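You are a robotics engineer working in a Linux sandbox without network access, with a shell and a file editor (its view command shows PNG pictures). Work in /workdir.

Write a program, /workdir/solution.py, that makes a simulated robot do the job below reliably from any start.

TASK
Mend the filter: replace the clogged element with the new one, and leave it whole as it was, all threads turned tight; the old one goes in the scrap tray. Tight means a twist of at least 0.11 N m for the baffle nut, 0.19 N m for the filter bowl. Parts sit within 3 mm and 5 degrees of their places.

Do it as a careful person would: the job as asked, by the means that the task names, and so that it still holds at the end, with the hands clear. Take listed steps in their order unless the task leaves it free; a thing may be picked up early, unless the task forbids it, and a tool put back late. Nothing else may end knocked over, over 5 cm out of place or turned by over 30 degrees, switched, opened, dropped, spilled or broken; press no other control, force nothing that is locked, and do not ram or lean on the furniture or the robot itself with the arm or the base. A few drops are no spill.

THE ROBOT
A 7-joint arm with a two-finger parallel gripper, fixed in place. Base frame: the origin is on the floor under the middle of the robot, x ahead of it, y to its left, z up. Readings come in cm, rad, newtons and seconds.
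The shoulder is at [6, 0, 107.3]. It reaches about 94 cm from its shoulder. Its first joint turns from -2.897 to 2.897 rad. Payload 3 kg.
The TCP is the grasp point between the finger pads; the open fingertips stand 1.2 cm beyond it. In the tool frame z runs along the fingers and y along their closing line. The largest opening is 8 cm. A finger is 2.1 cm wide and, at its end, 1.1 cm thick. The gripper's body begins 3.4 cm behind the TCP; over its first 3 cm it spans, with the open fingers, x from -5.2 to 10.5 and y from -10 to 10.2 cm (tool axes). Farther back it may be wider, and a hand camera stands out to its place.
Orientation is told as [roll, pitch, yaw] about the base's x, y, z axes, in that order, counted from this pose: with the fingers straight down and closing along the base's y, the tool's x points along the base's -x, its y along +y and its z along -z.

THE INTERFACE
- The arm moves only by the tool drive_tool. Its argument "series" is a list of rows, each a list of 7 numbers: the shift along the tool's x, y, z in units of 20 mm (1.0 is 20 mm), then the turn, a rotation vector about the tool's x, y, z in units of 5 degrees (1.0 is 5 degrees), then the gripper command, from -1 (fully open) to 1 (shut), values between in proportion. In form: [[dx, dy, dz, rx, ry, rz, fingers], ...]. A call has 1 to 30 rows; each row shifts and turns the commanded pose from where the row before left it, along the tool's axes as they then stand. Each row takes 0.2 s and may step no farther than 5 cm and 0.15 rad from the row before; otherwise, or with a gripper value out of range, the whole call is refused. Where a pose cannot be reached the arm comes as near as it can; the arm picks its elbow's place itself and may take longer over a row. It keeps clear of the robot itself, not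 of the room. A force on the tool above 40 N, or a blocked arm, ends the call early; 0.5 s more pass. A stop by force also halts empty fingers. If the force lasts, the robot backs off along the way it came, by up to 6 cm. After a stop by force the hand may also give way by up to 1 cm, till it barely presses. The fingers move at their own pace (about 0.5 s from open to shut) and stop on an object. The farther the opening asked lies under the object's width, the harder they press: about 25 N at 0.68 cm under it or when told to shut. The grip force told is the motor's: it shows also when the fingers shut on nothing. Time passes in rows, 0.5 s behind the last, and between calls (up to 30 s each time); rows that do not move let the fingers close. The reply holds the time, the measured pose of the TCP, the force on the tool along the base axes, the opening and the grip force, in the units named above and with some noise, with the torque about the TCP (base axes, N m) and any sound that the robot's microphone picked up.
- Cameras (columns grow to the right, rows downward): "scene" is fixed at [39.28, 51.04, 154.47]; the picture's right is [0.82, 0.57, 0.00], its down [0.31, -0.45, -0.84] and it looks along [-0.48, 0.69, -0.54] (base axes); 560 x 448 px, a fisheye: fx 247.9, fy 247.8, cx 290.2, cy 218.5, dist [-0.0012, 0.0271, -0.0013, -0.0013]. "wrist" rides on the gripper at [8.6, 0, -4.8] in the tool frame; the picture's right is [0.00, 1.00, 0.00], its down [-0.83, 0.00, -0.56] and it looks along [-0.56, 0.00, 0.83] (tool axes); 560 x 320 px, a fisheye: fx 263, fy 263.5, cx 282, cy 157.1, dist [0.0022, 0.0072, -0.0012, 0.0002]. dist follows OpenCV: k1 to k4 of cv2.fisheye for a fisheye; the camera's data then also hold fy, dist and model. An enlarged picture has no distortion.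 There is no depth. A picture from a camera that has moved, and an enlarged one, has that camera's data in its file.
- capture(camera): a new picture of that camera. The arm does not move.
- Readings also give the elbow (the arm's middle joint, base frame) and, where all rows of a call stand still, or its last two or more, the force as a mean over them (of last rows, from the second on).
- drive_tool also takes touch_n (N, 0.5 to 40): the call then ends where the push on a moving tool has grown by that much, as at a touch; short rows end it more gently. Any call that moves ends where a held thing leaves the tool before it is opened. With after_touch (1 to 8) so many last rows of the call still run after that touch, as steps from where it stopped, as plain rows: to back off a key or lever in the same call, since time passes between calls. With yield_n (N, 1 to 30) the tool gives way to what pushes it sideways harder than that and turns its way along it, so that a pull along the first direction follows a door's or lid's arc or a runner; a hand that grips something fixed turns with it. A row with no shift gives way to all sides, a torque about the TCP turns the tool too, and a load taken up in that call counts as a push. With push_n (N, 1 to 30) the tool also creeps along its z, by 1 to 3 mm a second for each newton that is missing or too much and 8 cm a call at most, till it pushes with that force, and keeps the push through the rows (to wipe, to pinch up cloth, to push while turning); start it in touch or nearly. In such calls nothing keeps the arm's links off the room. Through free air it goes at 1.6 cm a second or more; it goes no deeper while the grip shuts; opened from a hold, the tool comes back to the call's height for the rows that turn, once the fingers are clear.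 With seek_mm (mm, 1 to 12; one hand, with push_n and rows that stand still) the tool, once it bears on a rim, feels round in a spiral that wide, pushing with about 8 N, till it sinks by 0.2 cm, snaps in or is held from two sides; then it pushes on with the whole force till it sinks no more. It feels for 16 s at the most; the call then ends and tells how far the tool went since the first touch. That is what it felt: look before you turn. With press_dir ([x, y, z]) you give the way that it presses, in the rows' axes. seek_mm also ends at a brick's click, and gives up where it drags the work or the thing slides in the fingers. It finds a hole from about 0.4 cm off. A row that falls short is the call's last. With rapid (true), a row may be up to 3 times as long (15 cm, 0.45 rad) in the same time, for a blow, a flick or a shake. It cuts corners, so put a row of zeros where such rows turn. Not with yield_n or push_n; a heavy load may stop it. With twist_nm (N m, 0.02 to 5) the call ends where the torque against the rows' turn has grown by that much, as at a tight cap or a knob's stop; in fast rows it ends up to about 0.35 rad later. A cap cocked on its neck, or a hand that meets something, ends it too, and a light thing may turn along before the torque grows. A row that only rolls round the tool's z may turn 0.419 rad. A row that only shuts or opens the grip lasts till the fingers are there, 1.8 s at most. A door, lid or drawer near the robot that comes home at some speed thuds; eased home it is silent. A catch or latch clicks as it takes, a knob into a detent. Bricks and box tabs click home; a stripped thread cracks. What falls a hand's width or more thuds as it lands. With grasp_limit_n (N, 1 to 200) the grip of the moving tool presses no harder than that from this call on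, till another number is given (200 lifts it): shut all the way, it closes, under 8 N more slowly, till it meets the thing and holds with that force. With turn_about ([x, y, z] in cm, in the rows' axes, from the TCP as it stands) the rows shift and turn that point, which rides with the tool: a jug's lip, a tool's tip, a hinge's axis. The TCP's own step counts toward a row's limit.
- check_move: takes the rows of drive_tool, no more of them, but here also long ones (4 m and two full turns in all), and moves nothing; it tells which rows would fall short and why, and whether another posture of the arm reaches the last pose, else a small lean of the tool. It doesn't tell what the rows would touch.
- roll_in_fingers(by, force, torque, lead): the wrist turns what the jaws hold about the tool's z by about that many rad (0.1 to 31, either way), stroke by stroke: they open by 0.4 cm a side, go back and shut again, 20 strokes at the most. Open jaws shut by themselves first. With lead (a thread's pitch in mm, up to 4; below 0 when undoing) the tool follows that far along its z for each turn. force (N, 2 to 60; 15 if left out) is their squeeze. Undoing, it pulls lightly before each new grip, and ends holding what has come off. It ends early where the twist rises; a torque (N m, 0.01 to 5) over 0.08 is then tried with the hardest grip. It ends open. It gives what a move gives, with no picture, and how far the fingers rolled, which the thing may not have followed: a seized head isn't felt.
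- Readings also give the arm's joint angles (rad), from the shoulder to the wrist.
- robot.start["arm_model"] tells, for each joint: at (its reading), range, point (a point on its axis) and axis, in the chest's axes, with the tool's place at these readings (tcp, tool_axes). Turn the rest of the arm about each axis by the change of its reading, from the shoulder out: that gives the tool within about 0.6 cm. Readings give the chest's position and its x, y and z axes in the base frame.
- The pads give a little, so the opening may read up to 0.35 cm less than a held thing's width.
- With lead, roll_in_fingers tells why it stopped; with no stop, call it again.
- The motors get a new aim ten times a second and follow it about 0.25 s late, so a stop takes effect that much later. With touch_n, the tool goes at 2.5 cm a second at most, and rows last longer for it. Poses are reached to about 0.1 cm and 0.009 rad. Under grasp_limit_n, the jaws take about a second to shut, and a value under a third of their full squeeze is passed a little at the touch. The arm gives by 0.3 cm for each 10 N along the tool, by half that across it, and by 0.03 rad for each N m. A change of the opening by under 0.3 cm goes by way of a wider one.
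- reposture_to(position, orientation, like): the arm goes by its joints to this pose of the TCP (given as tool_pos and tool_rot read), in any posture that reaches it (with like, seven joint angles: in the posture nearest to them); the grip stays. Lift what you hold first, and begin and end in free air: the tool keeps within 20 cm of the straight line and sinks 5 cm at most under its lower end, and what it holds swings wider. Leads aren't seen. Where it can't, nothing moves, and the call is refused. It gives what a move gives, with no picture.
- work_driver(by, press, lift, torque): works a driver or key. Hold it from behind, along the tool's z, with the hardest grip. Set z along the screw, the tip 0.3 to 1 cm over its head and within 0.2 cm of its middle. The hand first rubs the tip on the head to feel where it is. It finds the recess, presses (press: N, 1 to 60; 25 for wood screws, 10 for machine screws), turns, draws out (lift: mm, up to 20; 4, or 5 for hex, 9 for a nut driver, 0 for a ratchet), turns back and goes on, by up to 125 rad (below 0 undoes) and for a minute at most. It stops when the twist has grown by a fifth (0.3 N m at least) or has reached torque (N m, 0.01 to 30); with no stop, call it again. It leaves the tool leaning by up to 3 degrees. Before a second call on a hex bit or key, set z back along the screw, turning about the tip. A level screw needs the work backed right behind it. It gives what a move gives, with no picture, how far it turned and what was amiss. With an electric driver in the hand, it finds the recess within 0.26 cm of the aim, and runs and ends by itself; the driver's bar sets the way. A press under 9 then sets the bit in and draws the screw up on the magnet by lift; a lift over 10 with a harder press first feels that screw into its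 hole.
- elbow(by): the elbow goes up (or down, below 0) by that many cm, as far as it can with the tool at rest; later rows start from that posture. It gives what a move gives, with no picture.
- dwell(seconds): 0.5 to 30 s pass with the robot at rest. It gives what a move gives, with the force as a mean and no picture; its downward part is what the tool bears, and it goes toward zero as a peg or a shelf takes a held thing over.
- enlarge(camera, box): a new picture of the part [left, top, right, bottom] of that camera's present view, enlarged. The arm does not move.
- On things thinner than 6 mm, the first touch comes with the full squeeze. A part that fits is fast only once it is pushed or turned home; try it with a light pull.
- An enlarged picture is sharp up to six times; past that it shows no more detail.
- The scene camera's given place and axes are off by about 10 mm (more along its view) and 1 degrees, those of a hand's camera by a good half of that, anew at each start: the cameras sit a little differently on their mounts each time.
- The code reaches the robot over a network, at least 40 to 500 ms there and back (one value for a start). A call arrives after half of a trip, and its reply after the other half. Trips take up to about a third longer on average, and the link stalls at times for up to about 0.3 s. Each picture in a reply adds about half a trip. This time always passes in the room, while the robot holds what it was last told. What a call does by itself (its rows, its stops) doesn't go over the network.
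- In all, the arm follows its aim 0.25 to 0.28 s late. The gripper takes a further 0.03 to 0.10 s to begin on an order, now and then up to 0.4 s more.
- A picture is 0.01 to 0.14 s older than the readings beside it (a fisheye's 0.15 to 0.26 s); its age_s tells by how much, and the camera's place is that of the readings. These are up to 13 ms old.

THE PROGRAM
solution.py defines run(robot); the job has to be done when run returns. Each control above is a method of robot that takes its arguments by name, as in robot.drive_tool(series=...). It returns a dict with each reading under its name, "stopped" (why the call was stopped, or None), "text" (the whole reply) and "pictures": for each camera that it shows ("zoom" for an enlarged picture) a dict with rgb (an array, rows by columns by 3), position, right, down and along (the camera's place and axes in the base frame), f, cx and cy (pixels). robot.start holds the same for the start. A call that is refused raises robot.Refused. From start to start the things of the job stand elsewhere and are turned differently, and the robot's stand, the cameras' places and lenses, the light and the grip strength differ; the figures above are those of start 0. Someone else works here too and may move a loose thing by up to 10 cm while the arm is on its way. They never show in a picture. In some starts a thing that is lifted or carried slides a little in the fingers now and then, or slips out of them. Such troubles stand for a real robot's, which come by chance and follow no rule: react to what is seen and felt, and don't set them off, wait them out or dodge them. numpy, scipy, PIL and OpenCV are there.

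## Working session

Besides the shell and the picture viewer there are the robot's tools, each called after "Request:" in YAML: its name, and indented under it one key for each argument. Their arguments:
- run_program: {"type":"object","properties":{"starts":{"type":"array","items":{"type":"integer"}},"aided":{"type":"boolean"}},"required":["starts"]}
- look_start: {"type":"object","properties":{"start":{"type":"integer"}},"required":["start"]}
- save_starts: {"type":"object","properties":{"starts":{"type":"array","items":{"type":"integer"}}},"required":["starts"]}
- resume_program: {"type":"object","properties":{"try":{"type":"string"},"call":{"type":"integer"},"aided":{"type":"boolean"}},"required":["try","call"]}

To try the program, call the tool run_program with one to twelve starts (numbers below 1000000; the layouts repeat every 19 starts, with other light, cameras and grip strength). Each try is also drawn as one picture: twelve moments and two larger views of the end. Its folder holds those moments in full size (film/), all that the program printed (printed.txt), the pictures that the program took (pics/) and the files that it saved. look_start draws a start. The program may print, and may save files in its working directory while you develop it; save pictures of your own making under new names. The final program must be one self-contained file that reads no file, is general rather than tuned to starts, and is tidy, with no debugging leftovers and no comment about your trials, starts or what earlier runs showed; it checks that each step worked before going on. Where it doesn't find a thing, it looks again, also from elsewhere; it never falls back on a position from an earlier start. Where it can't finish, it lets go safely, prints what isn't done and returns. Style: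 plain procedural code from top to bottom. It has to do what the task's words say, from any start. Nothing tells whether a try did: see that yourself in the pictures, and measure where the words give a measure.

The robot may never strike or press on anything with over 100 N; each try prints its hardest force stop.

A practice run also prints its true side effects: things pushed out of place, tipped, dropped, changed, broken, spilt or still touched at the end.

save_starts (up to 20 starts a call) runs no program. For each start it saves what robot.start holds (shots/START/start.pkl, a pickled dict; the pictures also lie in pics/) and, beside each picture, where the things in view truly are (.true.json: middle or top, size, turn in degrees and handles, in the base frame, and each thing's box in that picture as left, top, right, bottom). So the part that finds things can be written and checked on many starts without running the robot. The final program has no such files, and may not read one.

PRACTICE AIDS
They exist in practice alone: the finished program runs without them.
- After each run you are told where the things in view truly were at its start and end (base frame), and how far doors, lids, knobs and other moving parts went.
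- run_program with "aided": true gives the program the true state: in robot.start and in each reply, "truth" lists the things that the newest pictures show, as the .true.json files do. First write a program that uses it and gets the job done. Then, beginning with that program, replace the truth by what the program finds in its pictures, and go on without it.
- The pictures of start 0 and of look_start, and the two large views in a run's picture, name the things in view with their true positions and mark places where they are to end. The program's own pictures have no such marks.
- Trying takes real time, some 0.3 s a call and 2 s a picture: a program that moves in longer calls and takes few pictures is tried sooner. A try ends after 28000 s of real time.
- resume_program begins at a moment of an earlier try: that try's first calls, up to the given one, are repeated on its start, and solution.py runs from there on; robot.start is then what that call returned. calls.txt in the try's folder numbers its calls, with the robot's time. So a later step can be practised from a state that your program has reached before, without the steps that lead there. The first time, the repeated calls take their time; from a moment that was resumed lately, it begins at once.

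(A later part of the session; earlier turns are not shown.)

```bash
cd /workdir; cat dev/src/3_see.py
```

```text
# ---------------------------------------------------------------- pictures

def place_camera(pic, mount=None):
    """Give a picture its camera's place and axes, from the tool's pose and the camera's mount."""
    offset, axes = mount or arm["mount"]
    point, tool = pic["tool"]
    return dict(pic, eye=point + tool @ offset, axes=axes @ tool.T)


def bend(pic, angle):
    return np.polyval([*pic["dist"][::-1], 1], angle ** 2)


def project(pic, points):
    local = (points - pic["eye"]) @ pic["axes"].T
    if pic.get("model") == "fisheye":
        radius = np.maximum(np.hypot(local[..., 0], local[..., 1]), 1e-9)
        angle = np.arctan2(radius, local[..., 2])
        scale = angle * bend(pic, angle) / radius
    else:
        scale = 1 / np.maximum(local[..., 2], 1e-3)
    return local[..., :2] * scale[..., None] * [pic["f"], pic.get("fy", pic["f"])] + [pic["cx"], pic["cy"]]


def at_height(eye, rays, height):
    return eye + rays * ((height - eye[2]) / np.minimum(rays[..., 2:], -0.05))


def unproject(pic, pixels, height):
    """Where pixels of a fisheye picture lie on a level plane."""
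    flat = (np.reshape(pixels, (-1, 2)) - [pic["cx"], pic["cy"]]) / [pic["f"], pic["fy"]]
    angle = radius = np.maximum(np.linalg.norm(flat, axis=1, keepdims=True), 1e-9)
    for _ in range(4):
        angle = radius / bend(pic, angle)
    return at_height(pic["eye"], np.c_[flat / radius * np.sin(angle), np.cos(angle)] @ pic["axes"], height)


def resample(pic, layer, points):
    return cv2.remap(pic[layer], project(pic, points).astype(np.float32), None, cv2.INTER_LINEAR)


def prepare(raw):
    """Place a new picture and add two layers: its logarithm, and the pixels that lens and fingers leave free."""
    pic = place_camera(dict(raw, tool=(arm["point"], arm["axes"])))
    pic["log"] = np.log(raw["rgb"].astype(np.float32) + 10)
    pic["valid"] = np.ones(raw["rgb"].shape[:2], np.float32)
    if pic.get("model") == "fisheye":
        rows, columns = np.indices(pic["valid"].shape)
        pic["valid"][np.hypot(columns - pic["cx"], rows - pic["cy"]) > 1.05 * pic["f"]] = 0
        for side in (-1, 1):
            finger = project(pic, arm["point"] + finger_points(arm["gap"], side) @ arm["axes"].T)
            cv2.fillConvexPoly(pic["valid"], cv2.convexHull(finger.round().astype(np.int32)), 0)
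    pic["valid"] = cv2.erode(pic["valid"], np.ones((7, 7)), borderValue=0)
    return pic


def look(robot, about=None, half=10.0):
    """A picture from the wrist at rest; with a point, an enlarged one of its surroundings."""
    drive(robot, [arm["aim"]])
    if about is None:
        return prepare(robot.capture(camera="wrist")["pictures"]["wrist"])
    lens = place_camera(dict(arm["lens"], tool=(arm["point"], arm["axes"])))
    centre, size = project(lens, about), lens["f"] * half / np.linalg.norm(about - lens["eye"])
    limits = np.array(lens["rgb"].shape[1::-1])
    box = np.r_[np.clip(centre - size, 0, limits - 40), np.clip(centre + size, 40, limits)]
    return prepare(robot.enlarge(camera="wrist", box=box.astype(int).tolist())["pictures"]["zoom"])


def viewpoint(robot, target, height, turn=0.0, slant=0.4, pitch=0.0):
    """A pose from which the camera sees the target from that height, slanting by that much if in reach."""
    yaw = bearing(target) + turn
    for back in np.arange(0, 0.8, 0.1):
        eye = target + height * (UP - np.tan(slant) * heading(yaw)[0] - back * heading(bearing(target))[0])
        lean = pitch - 0.6 * back * np.cos(turn)
        point = eye - tool_axes(yaw, lean) @ arm["mount"][0]
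        if in_reach(robot, point, yaw, lean):
            return point, yaw, lean
    raise Setback("no place to look from is in reach")


# ---------------------------------------------------------------- finding the bench and its fixed things

def blobs(pic, colour):
    """Outlines of the patches that stand out from grey in a colour, largest first."""
    red, green, blue = np.moveaxis(cv2.GaussianBlur(pic["log"], (0, 0), 1) - arm["grey"], 2, 0)
    yellow = (red - blue > 0.36) & (green - blue > np.maximum(0.27, 0.64 * (red - blue)))
    mask = yellow if colour == "yellow" else blue - red > 0.2
    mask = cv2.morphologyEx((mask * pic["valid"]).astype(np.uint8), cv2.MORPH_CLOSE, np.ones((5, 5)))
    outlines = cv2.findContours(mask, cv2.RETR_EXTERNAL, cv2.CHAIN_APPROX_NONE)[0]
    return sorted((o for o in outlines if cv2.contourArea(o) > 25), key=cv2.contourArea, reverse=True)


def footprint(pic, outline, bench):
    """Centre, size and turn of the tray that would show this outline on a bench of that height."""
    foot, rim = (cv2.convexHull(unproject(pic, outline, bench + h)[:, :2].astype(np.float32)) for h in (0, TRAY[2]))
    area, shape = cv2.intersectConvexConvex(foot, rim)
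    return cv2.minAreaRect(shape) if area > 0 else ((0, 0), (0, 0), 0)


def tray_in(pic, bench=None):
    """The tray's centre and yaw, or None. If the bench's height isn't given, the tray's size tells it."""
    for outline in blobs(pic, "yellow")[:3]:
        heights = pic["eye"][2] - np.arange(15, 70, 0.5) if bench is None else [bench]
        height = min(heights, key=lambda h: abs(np.prod(footprint(pic, outline, h)[1]) - 4 * TRAY[0] * TRAY[1]))
        centre, size, turn = footprint(pic, outline, height)
        if np.abs(np.sort(size) / 2 - TRAY[:2]).max() < 0.9:
            return np.array([*centre, height]), np.radians(turn + 90 * (size[0] > size[1]))
    return None


def screws_in(pic, centre, yaw, span):
    """Corner numbers, pixels and places of the base plate's screws, if three or more show; else None."""
    step = 0.04
    points = lattice(centre + SCREW_TOP * UP, heading(0), 11, 11, step)
    radius = np.linalg.norm(lattice(0, np.eye(2), 0.7, 0.7, step), axis=2)
    ring = cv2.GaussianBlur(((radius > 0.25) & (radius < 0.5)).astype(np.float32), (0, 0), 1.2)
    fit = cv2.matchTemplate(np.exp(resample(pic, "log", points)).mean(2), ring, cv2.TM_CCOEFF_NORMED)
    peaks = np.argwhere((fit == cv2.dilate(fit, np.ones((25, 25)))) & (fit > 0.55))
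    if len(peaks) < 3:
        return None
    quality, places = fit[tuple(peaks.T)], points[tuple((peaks + len(ring) // 2).T)]
    seen, pattern = places[:, 0] + 1j * places[:, 1], SCREWS @ [1, 1j]
    best, result = 1.9, None
    for first, second in np.argwhere(np.abs(np.abs(seen[:, None] - seen) / 11.6 - 1) < 0.15):
        for a, b in ((0, 1), (3, 2)):
            turn = (seen[second] - seen[first]) / (pattern[b] - pattern[a])
            misses = np.abs((seen[first] + (pattern - pattern[a]) * turn)[:, None] - seen)
            corners = np.flatnonzero(misses.min(1) < 0.35)
            which = misses.argmin(1)[corners]
            if len(corners) >= 3 and abs(wrap(np.angle(turn) - yaw)) < span and quality[which].sum() > best:
                best, result = quality[which].sum(), (corners, project(pic, places[which]), places[which])
    return result


def search_filter(robot):
    """Sweep over the bench until a blue head shows that has the base plate's screws round it."""
    start, radius = arm["point"], np.clip(apart(arm["point"], SHOULDER), 40, 55)
    for swing in (None, 0, 0.5, -0.5, 1.0, -1.0, 1.6, -1.6):
        if swing is not None:
            turn = np.clip(bearing(start) + swing, -2.4, 2.4)
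            for azimuth in np.linspace(bearing(arm["point"]), turn, 4)[1:]:
                move(robot, SHOULDER * FLAT + radius * heading(azimuth)[0] + (start[2] + 3) * UP, azimuth, 0)
        tray = tray_in(look(robot))
        if tray is None:
            continue
        move(robot, *viewpoint(robot, tray[0], 45, slant=0.55))
        pic = look(robot)
        tray = tray_in(pic) or tray
        for outline in blobs(pic, "blue")[:6]:
            patch = unproject(pic, outline, tray[0][2] + 4)
            centre = (patch.min(0) + patch.max(0)) / 2 - 4 * UP
            if apart(centre, tray[0]) > 55 or not 2 < apart(patch, centre).max() < 9:
                continue
            move(robot, *viewpoint(robot, centre, 40))
            near = look(robot, centre, 12)
            screws = screws_in(near, centre, bearing(centre), np.pi / 2)
            if screws:
                room["tray"] = tray
                return near, screws
    raise Setback("the filter was not found")


def calibrate(robot, pic, screws):
    """Solve for the filter's place and the camera's mount from the screws in views from several sides."""
    corners, _, places = screws
    pattern = np.c_[SCREWS[corners] @ [1, 1j], np.ones(len(corners))]
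    turn, centre = np.linalg.lstsq(pattern, places[:, 0] + 1j * places[:, 1], rcond=None)[0]
    guess = np.r_[centre.real, centre.imag, places[0, 2] - SCREW_TOP, np.angle(turn), np.zeros(6)]
    views, (offset, axes) = [(pic, screws)], arm["mount"]

    def mount(x):
        return offset + x[4:7], Rotation.from_rotvec(x[7:]).as_matrix() @ axes

    def errors(x):
        heads = x[:3] + SCREWS @ heading(x[3]) + SCREW_TOP * UP
        misses = [(project(place_camera(view, mount(x)), heads[which]) - pixels).ravel() / view["f"] * 1000
                  for view, (which, pixels, _) in views]
        return np.concatenate(misses + [x[4:7] / 1.0, x[7:] / 0.015])

    for height, turn, slant, pitch in ((32, 0, 0.5, -0.3), (29, 1.5, 0.15, 0.3), (27, 2.9, 0.35, 0),
                                       (25, 1.5, 0.35, 0), (25, 0, 0.35, 0), (25, -1.4, 0.35, 0),
                                       (30, 0.8, 0.3, -0.1), (30, -0.8, 0.3, 0.2)):
        guess = least_squares(errors, guess, loss="soft_l1", x_scale="jac").x
        arm["mount"] = mount(guess)
        move(robot, *viewpoint(robot, guess[:3], height, turn, slant, pitch))
        pic = look(robot, guess[:3] + SCREW_TOP * UP, 9.5)
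        screws = screws_in(pic, guess[:3], guess[3], 0.3)
        if screws:
            views.append((pic, screws))
        if len(views) == 7:
            break
    guess = least_squares(errors, guess, loss="soft_l1", x_scale="jac").x
    if len(views) < 5 or np.median(np.abs(errors(guess))) > 2:
        raise Setback("the filter could not be measured")
    arm["mount"] = mount(guess)
    room.update(base=guess[:3], yaw=guess[3])


def bench_in(pic):
    """The outline of the plain surface round the filter, or None."""
    step = 0.5
    points = lattice(room["base"], heading(0), 55, 55, step)
    shade = cv2.GaussianBlur(resample(pic, "log", points), (0, 0), 0.8)
    rough = cv2.morphologyEx(shade, cv2.MORPH_GRADIENT, np.ones((3, 3))).max(2)
    plain = ((rough < 0.1) & (resample(pic, "valid", points) > 0.9)).astype(np.uint8)
    patches = cv2.connectedComponents(cv2.erode(plain, np.ones((5, 5))), connectivity=4)[1]
    near = patches[(apart(points, room["base"]) < 18) & (patches > 0)]
    if not near.size:
        return None
    surface = cv2.dilate((patches == np.bincount(near).argmax()).astype(np.uint8), np.ones((7, 7)))
    return cv2.convexHull(points[surface > 0][:, :2].astype(np.float32))


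def leaflet_in(pic):
    """The leaflet that leans behind the filter, found by its long bright lower edge, as a list of obstacles."""
    best, found = 0.08, []
    for yaw in room["yaw"] + np.arange(-0.4, 0.41, 0.015):
        points = lattice(room["base"] + 24 * heading(yaw)[0], heading(yaw), 17, 50, 0.25)
        shade, valid = resample(pic, "log", points).mean(2), resample(pic, "valid", points) > 0.9
        rise = np.clip(shade[3:] - shade[:-3], -0.25, 0.25) * valid[3:] * valid[:-3]
        _, score, _, (column, row) = cv2.minMaxLoc(cv2.blur(rise, (168, 3), borderType=cv2.BORDER_CONSTANT))
        if score > best:
            edge = points[row + 1, column]
            best, found = score, [block(edge + 9.5 * heading(yaw)[0], yaw, (9.8, 22.5), 27, lean=0.48)]
    return found


def survey(robot):
    """Find the filter, the bench's edges, the leaflet and the tray."""
    calibrate(robot, *search_filter(robot))
    for height, turn in ((46, 0), (48, 0.6), (48, -0.6), (50, 0)):
        move(robot, *viewpoint(robot, room["base"], height, turn, 0.58))
        pic = look(robot)
        room.update(bench=bench_in(pic), leaflet=leaflet_in(pic), tray=tray_in(pic, room["base"][2]) or room["tray"])
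        if room["bench"] is not None and room["leaflet"]:
            break
    if room["bench"] is None:
        raise Setback("the bench was not made out")


def find_tray(robot):
    """Bring the tray's place up to date."""
    for height, turn in ((26, 0), (40, 0), (40, 1.2), (46, -1.2)):
        travel(robot, *viewpoint(robot, room["tray"][0], height, turn))
        tray = tray_in(look(robot), room["base"][2])
        if tray:
            room["tray"] = tray
            return
    raise Setback("the scrap tray was not found")


# ---------------------------------------------------------------- finding the loose parts

def draw(name, foot, axis, eye, centre, half, step):
    """How a part looks from the eye, on the lattice through the centre that faces the eye."""
    ray, size, rim = unit(centre - eye), round(half / step), spokes(axis)
    frame = across(ray)[::-1].T

    def pixels(points):
        to = points - eye
        return (16 * (to @ frame * ((centre - eye) @ ray) / (to @ ray)[..., None] / step + size)).astype(np.int32)

    image, faces = np.ones((2 * size + 1, 2 * size + 1, 3), np.float32), []
    if "glass" in PARTS[name]:
        shell = np.concatenate([foot + height * axis + radius * rim for radius, height in PARTS[name]["glass"]])
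        cv2.fillConvexPoly(image, cv2.convexHull(pixels(shell)), GLASS.tolist(), shift=4)
    for colour, outline in PARTS[name]["solids"]:
        for (r0, h0), (r1, h1) in zip(outline, outline[1:]):
            low, high = foot + h0 * axis + r0 * rim, foot + h1 * axis + r1 * rim
            quads = np.stack([low[:-1], low[1:], high[1:], high[:-1]], 1)
            normals = unit((h1 - h0) * unit(rim[1:] + rim[:-1]) - (r1 - r0) * axis)
            to = quads.mean(1) - eye
            front = (to * normals).sum(1) < 0
            faces += zip(np.linalg.norm(to[front], axis=1), pixels(quads[front]),
                         colour * (0.62 + 0.38 * normals[front, 2:]))
    for _, quad, colour in sorted(faces, key=lambda face: -face[0]):
        cv2.fillConvexPoly(image, quad, colour.tolist(), shift=4)
    return image


def edges(image, blur):
    """Gradients of brightness and hue in a logarithmic image, with the strong ones levelled."""
    layers = cv2.GaussianBlur(np.dstack([image.mean(2), 0.7 * (image[..., 0] - image[..., 2])]), (0, 0), blur)
    slopes = np.dstack(np.gradient(layers, axis=(0, 1))) * 3 * blur
    return (slopes / np.sqrt((slopes ** 2).sum(2, keepdims=True) + 0.2 ** 2)).astype(np.float32)


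def for_part(pic, name):
    """The picture without glints on glass, and with a layer added: the pixels that have the part's colour."""
    if "glass" in PARTS[name]:
        size = int(0.75 * pic["f"] / (pic["eye"][2] - room["base"][2])) | 1
        disc = cv2.getStructuringElement(cv2.MORPH_ELLIPSE, (size, size))
        pic = dict(pic, log=cv2.morphologyEx(pic["log"], cv2.MORPH_OPEN, disc))
    shade = cv2.GaussianBlur(pic["log"], (0, 0), 1) - arm["grey"]
    colour = np.log(PARTS[name]["solids"][0][0] + 0.08)
    light = shade.mean(2) - np.median(shade.mean(2)[pic["valid"] > 0])
    hue = np.linalg.norm(shade - shade.mean(2, keepdims=True) - (colour - colour.mean()), axis=2)
    return dict(pic, like=np.float32((hue < 0.24) & (light > -0.9 if colour.mean() > 0 else light < -0.15)))


def without_known_things(pic, name):
    """The picture with only the open bench left to be used."""
    corners = np.c_[room["bench"][:, 0], np.full(len(room["bench"]), room["base"][2])]
    edge = np.linspace(corners, np.roll(corners, -1, 0), 20, axis=1).reshape(-1, 3)
    mask = np.zeros_like(pic["valid"])
    cv2.fillPoly(mask, [project(pic, edge - unit(edge - room["base"])).astype(np.int32)], 1)
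    turn = spokes(UP)[:, :2]
    square = turn / np.abs(turn).max(1, keepdims=True)
    for b in obstacles(but=name):
        rim = b["centre"] + (square * b["half"] + turn * b["radius"]) @ b["axes"]
        for height in np.linspace(0, b["top"], int(4 * b["top"]) + 2):
            section = project(pic, rim + height * (UP + b["lean"] * b["axes"][0]))
            cv2.fillPoly(mask, [section.round().astype(np.int32)], 0)
    return dict(pic, valid=pic["valid"] * cv2.erode(mask, np.ones((5, 5))))


def match(pic, name, place, axes, reach, step, floor=None):
    """Of a part's given leans, the one that fits best within reach of a place: (score, foot, axis)."""
    part, eye = PARTS[name], pic["eye"]
    floor = floor_at(place) if floor is None else floor
    half = np.hypot(part["length"] / 2, part["radius"]) * 1.15 + 0.5
    size, ray = round(half / step), unit(place - eye)
    points = lattice(place, across(ray), half + reach, half + reach, step)
    valid = cv2.erode(resample(pic, "valid", points), np.ones((3, 3)))
    seen = edges(resample(pic, "log", points), 1.3) * valid[..., None]
    unlike = (1 - resample(pic, "like", points)) * valid
    energy, best = (seen ** 2).sum(2), (0.0, place, UP)
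    if ((energy > 0.2) * (1 - unlike)).sum() * step < 2.5:
        return best
    blur = np.hypot(1.3, np.linalg.norm(place - eye) / pic["f"] / step)
    for axis in axes:
        to_foot = -axis * part["length"] / 2
        level = floor + foot_height(name, axis) - to_foot[2]
        image = draw(name, at_height(eye, ray, level) + to_foot, axis, eye, place, half, step)
        model = edges(np.log(image + 0.08), blur)
        weight, outline = (model ** 2).sum(2), (image != 1).any(2)
        body = (outline & (np.abs(image - GLASS).max(2) > 0.01)).astype(np.float32)
        shown = np.maximum(cv2.matchTemplate(valid, weight, cv2.TM_CCORR), 0.7 * weight.sum())
        found = cv2.matchTemplate(energy, cv2.dilate(outline.astype(np.float32), np.ones((7, 7))), cv2.TM_CCORR)
        scores = cv2.matchTemplate(seen, model, cv2.TM_CCORR) / (shown * np.sqrt(np.clip(found / shown, 0.6, 1.3)))
        scores *= np.minimum(1, 1.25 - cv2.matchTemplate(unlike, body, cv2.TM_CCORR) / body.sum())
        _, score, _, (column, row) = cv2.minMaxLoc(scores)
        if score > best[0]:
            best = score, at_height(eye, unit(points[row + size, column + size] - eye), level) + to_foot, axis
    return best


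def leans(tilt, yaws):
    """A part's possible axes at one tilt."""
    if np.sin(tilt) < 0.1:
        return [np.cos(tilt) * UP]
    return [np.cos(tilt) * UP + np.sin(tilt) * heading(yaw)[0] for yaw in yaws]


def refine(pic, name, foot, axis):
    """Improve a rough fit of a part."""
    for spread, reach, step in ((0.3, 0.9, 0.08), (0.08, 0.3, 0.05)):
        yaws = np.arctan2(axis[1], axis[0]) + np.linspace(-spread, spread, 7)
        place = foot + axis * PARTS[name]["length"] / 2
        score, foot, axis = match(pic, name, place, leans(np.arccos(axis[2]), yaws), reach, step)
    return score, foot, axis


def part_in(pic, name, centre, radius):
    """The best fit (score, foot, axis) of a loose part to a picture, within a radius of a point."""
    part, rough, tile = PARTS[name], [], 7.0
    yaws = np.arange(0, np.pi if name in (OLD, NEW) else 2 * np.pi, np.pi / 9)
    centre = centre * FLAT + (room["base"][2] + part["radius"]) * UP
    for place in lattice(centre, heading(0), radius, radius, tile).reshape(-1, 3):
        in_view = np.all(np.abs(project(pic, place) - [pic["cx"], pic["cy"]]) < (pic["cx"] + 20, pic["cy"] + 20))
        if in_view and apart(place, centre) < radius + 4 and apart(place, pic["eye"]) < 50:
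            rough += [match(pic, name, place, leans(tilt, yaws), 0.6 * tile + 1, 0.1 + part["radius"] / 28)
                      for tilt in part["tilts"]]
    fits = [refine(pic, name, foot, axis) for score, foot, axis in sorted(rough, key=lambda fit: -fit[0])[:6]
            if score > 0.3]
    return max(fits, key=lambda fit: fit[0], default=(0.0, centre, UP))


def open_view(robot, name, target, height, turn):
    """Go and look at a place on the bench. Gives a picture that is ready to be searched for the part."""
    travel(robot, *viewpoint(robot, target * FLAT + room["base"] * UP, height, turn))
    pic = look(robot)
    room["tray"] = tray_in(pic, room["base"][2]) or room["tray"]
    return without_known_things(for_part(pic, name), name)


def locate(robot, name):
    """Look for a loose part where it was last, then all over the bench from several sides."""
    base, (ahead, left) = room["base"], heading(room["yaw"])
    last, near = room["parts"].get(name, (base,))[0], 0.75 * PARTS[name]["length"]
    set_fingers(robot, 8)
    for target, height, turn in ((last, 25, 0), (last, 36, 1.5), (base - 14 * ahead, 42, 0), (base, 38, -1.4),
                                 (base + 8 * ahead, 38, 2.9), (base + 28 * left - 12 * ahead, 38, 0),
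                                 (base - 28 * left - 12 * ahead, 38, 0)):
        pic = open_view(robot, name, target, height, turn)
        score, foot, axis = part_in(pic, name, last, near)
        if score < 0.62:
            score, foot, axis = max((score, foot, axis), part_in(pic, name, target, 35), key=lambda fit: fit[0])
        if score > 0.42 and (apart(foot, target) > 5 or height > 30):
            score, foot, axis = part_in(open_view(robot, name, foot, 24, turn), name, foot, near)
        if score > 0.52:
            room["parts"][name] = foot, axis
            return True
    room["parts"].pop(name, None)
    return False


def look_round(robot, first):
    """Bring the places of all parts up to date that are neither on the filter nor in the tray."""
    for name in sorted(PARTS, key=lambda name: name != first):
        if name not in room["fitted"] and not (name in room["parts"] and in_tray(middle_of(name))):
            locate(robot, name)
```

```bash
cd /workdir; cat dev/hooks.py dev/hooks_exp.py dev/hooks_rake.py dev/build.sh dev/ev.sh dev/rk.sh dev/ed.py; ls runs/029_start16
```

```text
# ================================================================ practice hooks
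import pickle as _pk, time as _tm, traceback as _tb, sys as _sys
np.set_printoptions(precision=2, suppress=True, linewidth=250)
_LOG = open('log.txt', 'w'); _PICS = open('shots.pkl', 'wb'); _D = dict(truth={}, clock=0, n=0, depth=0, drops=0)
def _log(*a): _LOG.write(' '.join(f'{x:.2f}' if isinstance(x, float) else str(x) for x in a) + '\n'); _LOG.flush()
_note, _look, _part_in, _run, _travel, _match = note, look, part_in, run, travel, match
def note(r):
    _note(r); _D['clock'] = r['clock']; _D['truth'].update({t['name']: t for t in r.get('truth', []) if 'centre' in t})
    h = arm.get('held'); t = _D['truth'].get(h['name']) if h else None
    f = _sys._getframe(1); names = []
    while f and len(names) < 3:
        if f.f_code.co_name not in ('drive', 'wrapped', 'note'): names.append(f.f_code.co_name)
        f = f.f_back
    _log('   .', r['clock'], '<'.join(names), 'p', np.array(r['tool_pos']), 'r', np.array(r['tool_rot']), 'F', np.array(r['wrist_force']), 'Mz', r['moment'][2], 'g', r['finger_gap'], r['finger_force'], 'q', np.array(r['joint angles']),
         ('STOP ' + r['stopped'][:90]) if r['stopped'] else '', r.get('sound', '') or '', *[l for l in r['text'].split('\n') if 'hear' in l or 'thud' in l or 'crack' in l or 'click' in l],
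         *(('| off', (np.array(t['centre']) - arm['point']) @ arm['axes'], 'est', h['foot'] + h['axis'] * PARTS[h['name']]['length'] / 2, 'tilt', t['tilt'], 'yaw', t['yaw']) if t else ()))
    return r
def look(robot, *a, **k):
    pic = _look(robot, *a, **k); _D['n'] += 1; pic['n'] = _D['n']
    _pk.dump(dict(n=_D['n'], by=_sys._getframe(1).f_code.co_name, pic={k: v for k, v in pic.items() if k not in ('log', 'valid')}, gap=arm['gap'], grey=arm['grey'], mount=arm['mount'],
                  room=__import__('copy').deepcopy(room), truth=dict(_D['truth']), fresh=_D.get('fresh'), clock=_D['clock']), _PICS); _PICS.flush()
    return pic
_refine = refine
def refine(*a):
    r = _refine(*a); _D['fits'].append(r); t = _D['truth'].get(a[1])
    if _sys._getframe(1).f_code.co_name == 'still_there': _log(' NEAR pic', a[0]['n'], a[1], r[0], *(('err', r[1] + r[2] * PARTS[a[1]]['length'] / 2 - t['centre']) if t else ()))
    return r
def part_in(pic, name, centre, radius):
    t0 = _tm.process_time(); _D['fits'] = []; r = _part_in(pic, name, centre, radius); t = _D['truth'].get(name)
    fits = sorted(_D['fits'], key=lambda f: -f[0]); L = PARTS[name]['length']
    _log(' SEE', _D['clock'], 'pic', pic['n'], name, 'rad', radius, 'cpu', _tm.process_time() - t0, 'OK' if r[0] > .52 else 'NONE', 'scores', [(round(f[0], 2), round(np.degrees(np.arccos(f[2][2])))) for f in fits[:4]],
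         *(('at', fits[0][1] + fits[0][2] * L / 2, 'yaw', np.degrees(np.arctan2(fits[0][2][1], fits[0][2][0]))) if fits else ()),
         *(('err', fits[0][1] + fits[0][2] * L / 2 - t['centre'], 'true tilt', t['tilt'], t['yaw']) if t and fits else ()))
    return r
def _wrap(fn):
    f = globals()[fn]
    def wrapped(*a, **k):
        _log('>' * (_D['depth'] + 1), _D['clock'], fn, *[x for x in a if isinstance(x, (str, float, int))]); _D['depth'] += 1
        try: r = f(*a, **k)
        except Exception as e: _log('!!', _D['clock'], fn, type(e).__name__, e); raise
        finally: _D['depth'] -= 1
        if fn in ('plan_grasp', 'plan_drag', 'plan_release', 'off_seat', 'still_there', 'is_fast', 'tighten'): _log('  =', fn, r)
        if fn == 'survey': _log('  = room', room['base'], np.degrees(room['yaw']), 'true', _D['truth'].get(BOWL, {}).get('centre'), 'tray', room['tray'], 'leaflet', [(b['centre'], b['axes'][0]) for b in room['leaflet']])
        return r
    globals()[fn] = wrapped
for _f in 'survey search_filter calibrate find_tray locate plan_grasp still_there pick plan_release take_from_filter put_down fetch unscrew tighten lower_onto_filter take_off scrap off_seat fit_element screw_on clear_hand drag_clear plan_drag'.split(): _wrap(_f)
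_DROPS = []; _follow = follow; _rng = [None]
def follow(robot, poses, touch=None):
    h = arm['held']; f = _sys._getframe(1)
    if h and f.f_code.co_name == 'travel' and (h['name'], f.f_back.f_code.co_name) in _DROPS:
        _DROPS.remove((h['name'], f.f_back.f_code.co_name)); k = int(_rng[0].integers(0, len(poses)))
        poses = (poses + [poses[-1]] * 3)[:k + 3]
        while len(poses) > 30: _follow(robot, poses[:20]); poses = poses[20:]; k -= 20
        rows = rows_for(poses, 0)
        for r in rows[k:]: r[6] = float(1 - (arm['gap'] + .8) / 4)
        _log('DROP', h['name'], f.f_back.f_code.co_name, 'at', heading(room['yaw']) @ (poses[k][0] - room['base']), 'height', float((poses[k][0] + poses[k][1] @ h['foot'] - room['base'])[2]))
        note(robot.drive_tool(series=rows)); arm['aim'] = arm['point'], arm['axes']; arm['gap'] = 0
        name, arm['held'] = h['name'], None
        room['parts'][name] = arm['point'] * FLAT + room['base'] * UP, UP
        raise Setback('dropped for practice')
    return _follow(robot, poses, touch)
_print = print
def print(s):
    if 'practice' not in s and s != _D.get('last'): _print(s)
    _D['last'] = s
_plan_grasp = plan_grasp
def plan_grasp(robot, name, may_shift, pitches):
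    if (name, 'drag') in _DROPS and (name, 'lower_onto_filter') not in _DROPS[:_DROPS.index((name, 'drag'))]: _DROPS.remove((name, 'drag')); return None
    return _plan_grasp(robot, name, may_shift, pitches)
class _Spy:
    def __init__(s, r): s.r = r
    def __getattr__(s, n):
        f = getattr(s.r, n)
        if n not in ('capture', 'enlarge'): return f
        def g(**k):
            r = f(**k); T = {t['name']: t for t in r.get('truth', []) if 'centre' in t}; _D['truth'].update(T); _D['fresh'] = list(T); return r
        return g
def run(robot):
    _DROPS.extend(DROPS(robot.start['tool_pos'])); _rng[0] = np.random.default_rng(int(robot.start['pictures']['wrist']['rgb'].sum()) % 100000)
    try: _run(_Spy(robot))
    except Exception: _log(_tb.format_exc()); print(_tb.format_exc()[-600:])
    _log('END', _D['clock'], _D['truth'])

# ---- practice: where must the rim bear?
def mend(robot):
    survey(robot); attempt(robot, take_off, BOWL); look_round(robot, NEW)
    pick(robot, BOWL, False, [-0.63])
    here = middle_of(NEW) * FLAT + room['base'] * UP; u = heading(bearing(here))[0]
    point, yaw, pitch = plan_drag(robot, NEW, -6 * u); rel = point - here
    def true():
        _look(robot); t = _D['truth'][NEW]; return np.array(t['centre']) * FLAT + room['base'] * UP, t['tilt']
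    def stroke(beyond, d, push):
        a, _ = true(); p = a + rel + beyond * u
        travel(robot, p + 1.5 * UP, yaw, pitch)
        if move(robot, p - UP, touch=2):
            z = arm['point'][2] - p[2]
            poses = [(arm["aim"][0] + min(share, 1) * d * u, arm["aim"][1]) for share in np.arange(1, 28) / 24]
            drive(robot, poses, push_n=push, press_dir=(-UP @ arm["axes"]).tolist())
        else: z = -9
        move(robot, arm["aim"][0] + 5 * UP, touch=10); b, tilt = true()
        _print('%.1f push %.0f d %.0f: R %.1f -> %.1f side %.1f tilt %s z %.2f' % (beyond, push, d, apart(a, SHOULDER), apart(b, SHOULDER), (b - a) @ heading(bearing(here))[1], tilt, z))
        return apart(b, SHOULDER), tilt
    R, tilt = apart(here, SHOULDER), 0
    for beyond, push in ((1.2, 2), (1.6, 2), (2.0, 2), (0.8, 2), (1.2, 4), (0.8, 4), (0.4, 2), (0.4, 4)):
        if R < 90: R, tilt = stroke(0, 92.5 - R, 2)
        if tilt > 10: break
        R, tilt = stroke(beyond, -7, push)
        if tilt > 10: break
    put_down(robot, free_places())
    return []

# ---- practice: push the new element beyond reach, then fetch it
def _push_out(robot, R):
    look_round(robot, NEW); here = middle_of(NEW) * FLAT + room['base'] * UP
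    c = []
    for b in bearing(here) + np.linspace(-0.5, 0.5, 21):
        u = heading(b)[0]; o = SHOULDER * FLAT + room['base'] * UP
        pts = np.array([o + r * u for r in (76, 80, 85, 90, R, R + 2)])
        c.append((min(open_space(pts, NEW).min(), 7) - 2 * abs(b - bearing(here)), o + 85 * u, o + R * u))
    sp, S, T = max(c, key=lambda x: x[0]); _log('PUSH', R, sp, S, T)
    if sp < 2: return False
    if apart(here, S) > 2.5 or room['parts'][NEW][1][2] < .9:
        pick(robot, NEW); put_down(robot, [S]); locate(robot, NEW)
    S = middle_of(NEW) * FLAT + room['base'] * UP; true = room['parts'][NEW]
    pick(robot, BOWL, False, [-0.63])
    for back in np.arange(0, 4, .4):
        T1 = T - back * unit(T - S); room['parts'][NEW] = (true[0] + T1 - S, true[1])
        plan = plan_drag(robot, NEW, S - T1)
        if plan: break
    room['parts'][NEW] = true
    point, yaw, pitch = plan; way = T1 - S; point = point - way; _log('PUSHPLAN', float(apart(T1, SHOULDER)), plan)
    travel(robot, point + 1.5 * UP, yaw, pitch)
    if move(robot, point - UP, touch=2):
        poses = [(arm["aim"][0] + min(share, 1) * way, arm["aim"][1]) for share in np.arange(1, 28) / 24]
        drive(robot, poses, push_n=2, press_dir=(-UP @ arm["axes"]).tolist())
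        room['parts'][NEW] = true[0] + way, true[1]
    move(robot, arm["aim"][0] + 2 * UP, touch=10)
    put_down(robot, free_places())
    return True
def _state(robot, tag):
    locate(robot, NEW); t = _D['truth'][NEW]; b = _D['truth'][BOWL]
    _print(tag, 'R %.1f tilt %s bowl tilt %s t %.0f' % (apart(np.array(t['centre']), SHOULDER), t['tilt'], b['tilt'], _D['clock']))
def _bring(robot, name):
    if not pick(robot, name): raise Impasse('not found')
    put_down(robot, free_places())
def mend(robot):
    survey(robot); attempt(robot, take_off, BOWL)
    for R in (_rng[0].uniform(91, 95), 96.5):
        try:
            if not _push_out(robot, R): _print('no room'); continue
        except (Setback, robot.Refused) as e: _print('push failed', e); clear_hand(robot)
        _state(robot, 'out'); ok = attempt(robot, _bring, NEW); _state(robot, 'back %s' % ok)
        if not ok: break
    return []
#!/bin/bash
# build.sh [DROPS]  -> with hooks;  build.sh final -> plain
cd /workdir; cat dev/src/[1-4]_*.py > dev/main.py
if [ "$1" = final ]; then cp dev/main.py solution.py; else (cat dev/main.py; echo "DROPS = lambda p: ${1:-[]}"; cat dev/hooks.py) > solution.py; fi
python3 -m py_compile solution.py
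#!/bin/bash
# ev.sh RUN FROM TO [pattern of call lines to keep]
awk -v a=$2 -v b=$3 -v p="${4:-STOP|thud}" '{ if ($1=="." || $1 ~ /^>/ || $1=="!!" || $1=="SEE") t=$2+0; if (t>=a && t<=b && ($1!="." || $0 ~ p)) print }' /workdir/runs/$1/log.txt | grep -v '^>.*plan_\|^>.*still_there' | bash /workdir/dev/l.sh | sed 's/follow<move<*//; s/ Mz [^ ]*//; s/array//g; s/(\([-0-9.e]*\))/\1/g; s/ cpu [0-9.]*//' | cut -c1-200
#!/bin/bash
# rk.sh RUN FROM TO
awk -v a=$2 -v b=$3 '{ if ($1=="." || $1 ~ /^>/ || $1=="!!" || $1=="SEE") t=$2+0; if (t>=a && t<=b) print }' /workdir/runs/$1/log.txt | bash /workdir/dev/l.sh | grep -E "drag_clear|plan_drag|= plan_grasp|!!|SEE.*new|STOP|take_hold|PUSH|NEAR" | grep -v "^>.*plan_" | sed 's/array//g; s/(\([-0-9.e]*\))/\1/g; s/ cpu [0-9.]*//; s/ Mz [^ ]*//; s/ q \[[^]]*\]//; s/follow<follow<move//; s/ scores \[\(([^)]*)\)[^]]*\]/ \1/' | cut -c1-190
def sub(path, old, new, count=1):
    s=open(path).read(); assert s.count(old)>=1, (path, old[:60]); open(path,'w').write(s.replace(old,new,count))
def cut(path, a, b, new):
    s=open(path).read(); i=s.index(a); j=s.index(b,i) if b else len(s); open(path,'w').write(s[:i]+new+s[j:])
H,M,S,J,K=['/workdir/dev/'+x for x in('src/1_head.py','src/2_move.py','src/3_see.py','src/4_job.py','hooks.py')]
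calls.txt
film
film.png
log.txt
pics
printed.txt
shots.pkl
solution.py
```

```bash
cd /workdir; cat runs/029_start16/printed.txt | head -30; cat runs/029_start35/printed.txt | head -30; grep -n "plan_drag" runs/029_start35/log.txt | head; awk '/= plan_drag/{f=1} f{print; n++} n>28{exit}' runs/029_start35/log.txt | cut -c1-260
```

```text
0.0 push 2 d 5: R 87.2 -> 91.3 side 0.0 tilt 0 z -0.08
1.2 push 2 d -7: R 91.3 -> 91.3 side 0.0 tilt 0 z -9.00
1.6 push 2 d -7: R 91.3 -> 91.3 side 0.0 tilt 0 z -9.00
2.0 push 2 d -7: R 91.3 -> 91.3 side 0.0 tilt 0 z -9.00
0.8 push 2 d -7: R 91.3 -> 91.5 side -0.7 tilt 0 z 0.00
1.2 push 4 d -7: R 91.5 -> 91.5 side 0.0 tilt 0 z -9.00
0.8 push 4 d -7: R 91.5 -> 91.5 side 0.0 tilt 0 z -9.00
0.4 push 2 d -7: R 91.5 -> 91.8 side -0.0 tilt 0 z -0.10
0.4 push 4 d -7: R 91.8 -> 91.0 side -0.1 tilt 0 z -0.14
Not done: the rest of the job (there is no place to put the filter bowl down)
0.0 push 2 d 5: R 87.2 -> 91.7 side 0.4 tilt 0 z 0.45
1.2 push 2 d -7: R 91.7 -> 91.7 side 0.0 tilt 0 z -9.00
1.6 push 2 d -7: R 91.7 -> 91.7 side 0.0 tilt 0 z -9.00
2.0 push 2 d -7: R 91.7 -> 91.7 side 0.0 tilt 0 z -9.00
0.8 push 2 d -7: R 91.7 -> 91.7 side 0.0 tilt 0 z -9.00
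1.2 push 4 d -7: R 91.7 -> 91.7 side 0.0 tilt 0 z -9.00
0.8 push 4 d -7: R 91.7 -> 91.7 side 0.0 tilt 0 z -9.00
0.4 push 2 d -7: R 91.7 -> 92.2 side -0.4 tilt 0 z 0.61
0.4 push 4 d -7: R 92.2 -> 92.2 side 0.0 tilt 0 z -9.00
The filter is mended.
146:> 222.10 plan_drag new element
147:  = plan_drag (array([30.39, 79.35, 81.84]), np.float64(3.5783371611040904), np.float64(0.8099999999999999))
  = plan_drag (array([30.39, 79.35, 81.84]), np.float64(3.5783371611040904), np.float64(0.8099999999999999))
   . 225.00 look<true<stroke p [41.84 45.88 81.82] r [-0.   -0.62  1.7 ] F [-0.3  0.1 -0.8] Mz 0.00 g 4.82 27.10 q [ 0.85  0.48  0.05  2.16  1.49  0.41 -2.19]   | off [0.88 0.02 1.61] est [0.91 0.   1.54] tilt 0 yaw 18.00
   . 226.50 follow<follow<move p [41.81 45.89 82.74] r [ 0.   -0.62  1.7 ] F [ 0.  -0.5 -1.3] Mz 0.04 g 4.82 27.20 q [ 0.85  0.46  0.05  2.17  1.46  0.41 -2.16]   | off [ 0.9  -0.02  1.62] est [0.91 0.   1.54] tilt 0 yaw 18.00
   . 231.60 follow<follow<travel p [30.34 79.42 83.85] r [-0.    0.81 -2.71] F [-0.7 -0.3 -0.6] Mz 0.02 g 4.82 26.70 q [ 1.66  1.12 -0.5   1.2  -0.53  0.5  -1.63]   | off [ 0.66 -0.04  1.78] est [0.91 0.   1.54] tilt 77 yaw 118.00
   . 232.60 follow<follow<move p [30.37 79.42 83.35] r [-0.01  0.81 -2.71] F [-0.3  0.1 -0.2] Mz -0.04 g 4.82 26.80 q [ 1.66  1.13 -0.5   1.2  -0.53  0.5  -1.63]   | off [ 0.71 -0.01  1.82] est [0.91 0.   1.54] tilt 77 yaw 118.00
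   . 234.40 follow<follow<move p [30.41 79.41 82.29] r [-0.    0.81 -2.71] F [ 0.4 -0.4  0.6] Mz 0.01 g 4.82 27.00 q [ 1.65  1.16 -0.5   1.18 -0.53  0.49 -1.62] STOP stopped in row 6: the force on the tool changed by as much as was asked; the commanded pos  | 
   . 239.70 stroke<mend<run p [32.12 84.03 82.24] r [-0.01  0.81 -2.71] F [-0.5 -0.2  2. ] Mz 0.01 g 4.82 27.10 q [ 1.47  1.5  -0.41  0.49 -0.42  0.78 -1.81]   | off [ 0.74 -0.03  1.72] est [0.91 0.   1.54] tilt 77 yaw 118.00
   . 243.70 follow<follow<move p [32.14 84.04 87.13] r [-0.01  0.81 -2.71] F [-0.7 -0.2 -0.6] Mz 0.01 g 4.82 26.90 q [ 1.51  1.3  -0.4   0.74 -0.45  0.73 -1.81]   | off [ 0.67 -0.02  1.76] est [0.91 0.   1.54] tilt 77 yaw 118.00
   . 244.50 look<true<stroke p [32.15 84.04 87.12] r [-0.01  0.81 -2.71] F [ 0.4 -1.3 -0.9] Mz 0.01 g 4.82 26.80 q [ 1.51  1.3  -0.4   0.74 -0.45  0.73 -1.81]   | off [ 0.67 -0.03  1.75] est [0.91 0.   1.54] tilt 77 yaw 118.00
   . 245.50 look<true<stroke p [32.15 84.04 87.12] r [-0.01  0.81 -2.71] F [-0.7 -1.1 -0.4] Mz -0.01 g 4.82 26.40 q [ 1.51  1.3  -0.4   0.74 -0.45  0.73 -1.81]   | off [ 0.67 -0.03  1.75] est [0.91 0.   1.54] tilt 77 yaw 118.00
   . 247.00 follow<follow<travel p [32.03 84.53 85.47] r [ 0.01  0.81 -2.7 ] F [ 1.6  0.1 -0.8] Mz 0.01 g 4.82 27.30 q [ 1.47  1.45 -0.39  0.5  -0.42  0.82 -1.84]   | off [ 0.72 -0.03  1.73] est [0.91 0.   1.54] tilt 77 yaw 118.00
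   . 248.60 follow<follow<move p [31.89 84.52 84.76] r [-0.01  0.81 -2.71] F [ 0.2  0.1 -0.7] Mz -0.04 g 4.82 26.90 q [ 1.46  1.49 -0.41  0.45 -0.39  0.83 -1.85]   | off [ 0.76 -0.02  1.75] est [0.91 0.   1.54] tilt 77 yaw 118.00
   . 249.80 follow<follow<move p [31.8  84.38 84.16] r [-0.01  0.8  -2.71] F [-0.2  0.2  0. ] Mz -0.01 g 4.82 27.40 q [ 1.45  1.53 -0.42  0.38 -0.36  0.85 -1.86]   | off [0.74 0.03 1.72] est [0.91 0.   1.54] tilt 77 yaw 118.00
   . 253.90 follow<follow<move p [31.9  84.31 89.11] r [ 0.01  0.8  -2.7 ] F [-0.6  0.1 -1.4] Mz 0.02 g 4.82 26.70 q [ 1.51  1.29 -0.4   0.71 -0.43  0.77 -1.84]   | off [0.7  0.04 1.75] est [0.91 0.   1.54] tilt 77 yaw 117.00
   . 254.70 look<true<stroke p [31.91 84.32 89.12] r [ 0.01  0.8  -2.7 ] F [-0.4  0.6 -0.5] Mz 0.00 g 4.82 27.10 q [ 1.51  1.29 -0.4   0.71 -0.43  0.77 -1.84]   | off [ 0.71 -0.05  1.77] est [0.91 0.   1.54] tilt 77 yaw 117.00
   . 255.70 look<true<stroke p [31.91 84.32 89.13] r [ 0.01  0.8  -2.7 ] F [-0.1  0.7 -0.6] Mz -0.01 g 4.82 27.40 q [ 1.51  1.29 -0.4   0.71 -0.43  0.77 -1.84]   | off [ 0.7  -0.05  1.78] est [0.91 0.   1.54] tilt 77 yaw 117.00
   . 257.10 follow<follow<travel p [31.99 84.79 87.22] r [-0.    0.81 -2.71] F [-0.5  0.3 -1. ] Mz 0.02 g 4.82 27.10 q [ 1.48  1.44 -0.44  0.48 -0.35  0.84 -1.87]   | off [0.69 0.03 1.77] est [0.91 0.   1.54] tilt 77 yaw 117.00
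   . 258.50 follow<follow<move p [31.87 84.71 86.34] r [-0.    0.81 -2.71] F [-0.2 -1.  -0.2] Mz 0.02 g 4.82 26.90 q [ 1.51  1.46 -0.55  0.5  -0.23  0.82 -1.89]   | off [ 0.79 -0.03  1.75] est [0.91 0.   1.54] tilt 77 yaw 117.00
   . 259.90 follow<follow<move p [31.97 84.49 85.49] r [ 0.    0.81 -2.71] F [ 0.7 -0.4 -0.5] Mz -0.01 g 4.82 27.50 q [ 1.5   1.49 -0.55  0.46 -0.22  0.83 -1.89]   | off [0.73 0.04 1.76] est [0.91 0.   1.54] tilt 77 yaw 117.00
   . 264.10 follow<follow<move p [32.02 84.47 90.46] r [ 0.    0.81 -2.71] F [0.5 0.  0.2] Mz 0.05 g 4.82 26.80 q [ 1.57  1.3  -0.54  0.71 -0.25  0.77 -1.9 ]   | off [ 0.73 -0.    1.71] est [0.91 0.   1.54] tilt 77 yaw 117.00
   . 264.90 look<true<stroke p [31.99 84.49 90.43] r [ 0.    0.81 -2.71] F [ 0.   0.6 -1.3] Mz -0.02 g 4.82 26.40 q [ 1.57  1.3  -0.54  0.7  -0.25  0.77 -1.9 ]   | off [0.69 0.03 1.77] est [0.91 0.   1.54] tilt 77 yaw 117.00
   . 265.90 look<true<stroke p [31.99 84.49 90.44] r [ 0.    0.81 -2.71] F [-0.4  0.5 -0.7] Mz 0.02 g 4.82 27.40 q [ 1.57  1.3  -0.54  0.7  -0.25  0.77 -1.9 ]   | off [0.69 0.03 1.78] est [0.91 0.   1.54] tilt 77 yaw 117.00
   . 267.10 follow<follow<travel p [31.98 84.98 88.62] r [-0.    0.81 -2.71] F [ 0.2  0.  -1. ] Mz 0.01 g 4.82 27.00 q [ 1.51  1.44 -0.56  0.49 -0.2   0.84 -1.93]   | off [0.71 0.04 1.78] est [0.91 0.   1.54] tilt 77 yaw 118.00
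   . 268.60 follow<follow<move p [31.95 84.78 87.71] r [-0.    0.81 -2.71] F [ 1.   0.1 -0.1] Mz 0.02 g 4.82 26.60 q [ 1.56  1.42 -0.63  0.57 -0.13  0.79 -1.93]   | off [0.73 0.05 1.79] est [0.91 0.   1.54] tilt 77 yaw 118.00
   . 272.60 follow<follow<move p [31.97 84.72 92.69] r [-0.    0.81 -2.71] F [-1.  -0.2  0.3] Mz 0.02 g 4.82 26.80 q [ 1.6   1.29 -0.62  0.7  -0.14  0.79 -1.96]   | off [ 0.68 -0.01  1.85] est [0.91 0.   1.54] tilt 75 yaw 118.00
   . 273.40 look<true<stroke p [31.98 84.72 92.67] r [-0.    0.81 -2.71] F [ 0.7 -0.1 -1.1] Mz -0.02 g 4.82 26.70 q [ 1.59  1.29 -0.62  0.7  -0.14  0.79 -1.96]   | off [ 0.69 -0.02  1.83] est [0.91 0.   1.54] tilt 75 yaw 118.00
   . 274.40 look<true<stroke p [31.97 84.72 92.67] r [-0.    0.81 -2.71] F [ 0.1  0.5 -0.4] Mz 0.01 g 4.82 27.10 q [ 1.6   1.29 -0.62  0.7  -0.14  0.79 -1.96]   | off [ 0.7  -0.01  1.84] est [0.91 0.   1.54] tilt 75 yaw 118.00
   . 276.30 follow<follow<travel p [31.84 84.39 84.42] r [-0.    0.81 -2.71] F [-0.2  0.9 -0.6] Mz -0.02 g 4.82 27.20 q [ 1.49  1.55 -0.61  0.38 -0.15  0.85 -1.9 ]   | off [ 0.62 -0.07  1.84] est [0.91 0.   1.54] tilt 75 yaw 118.00
   . 277.70 follow<follow<move p [31.78 84.25 83.47] r [-0.    0.8  -2.71] F [ 0.1  0.5 -1.2] Mz -0.04 g 4.82 26.80 q [ 1.52  1.53 -0.63  0.45 -0.14  0.81 -1.88]   | off [ 0.68 -0.01  1.82] est [0.91 0.   1.54] tilt 75 yaw 117.00
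```

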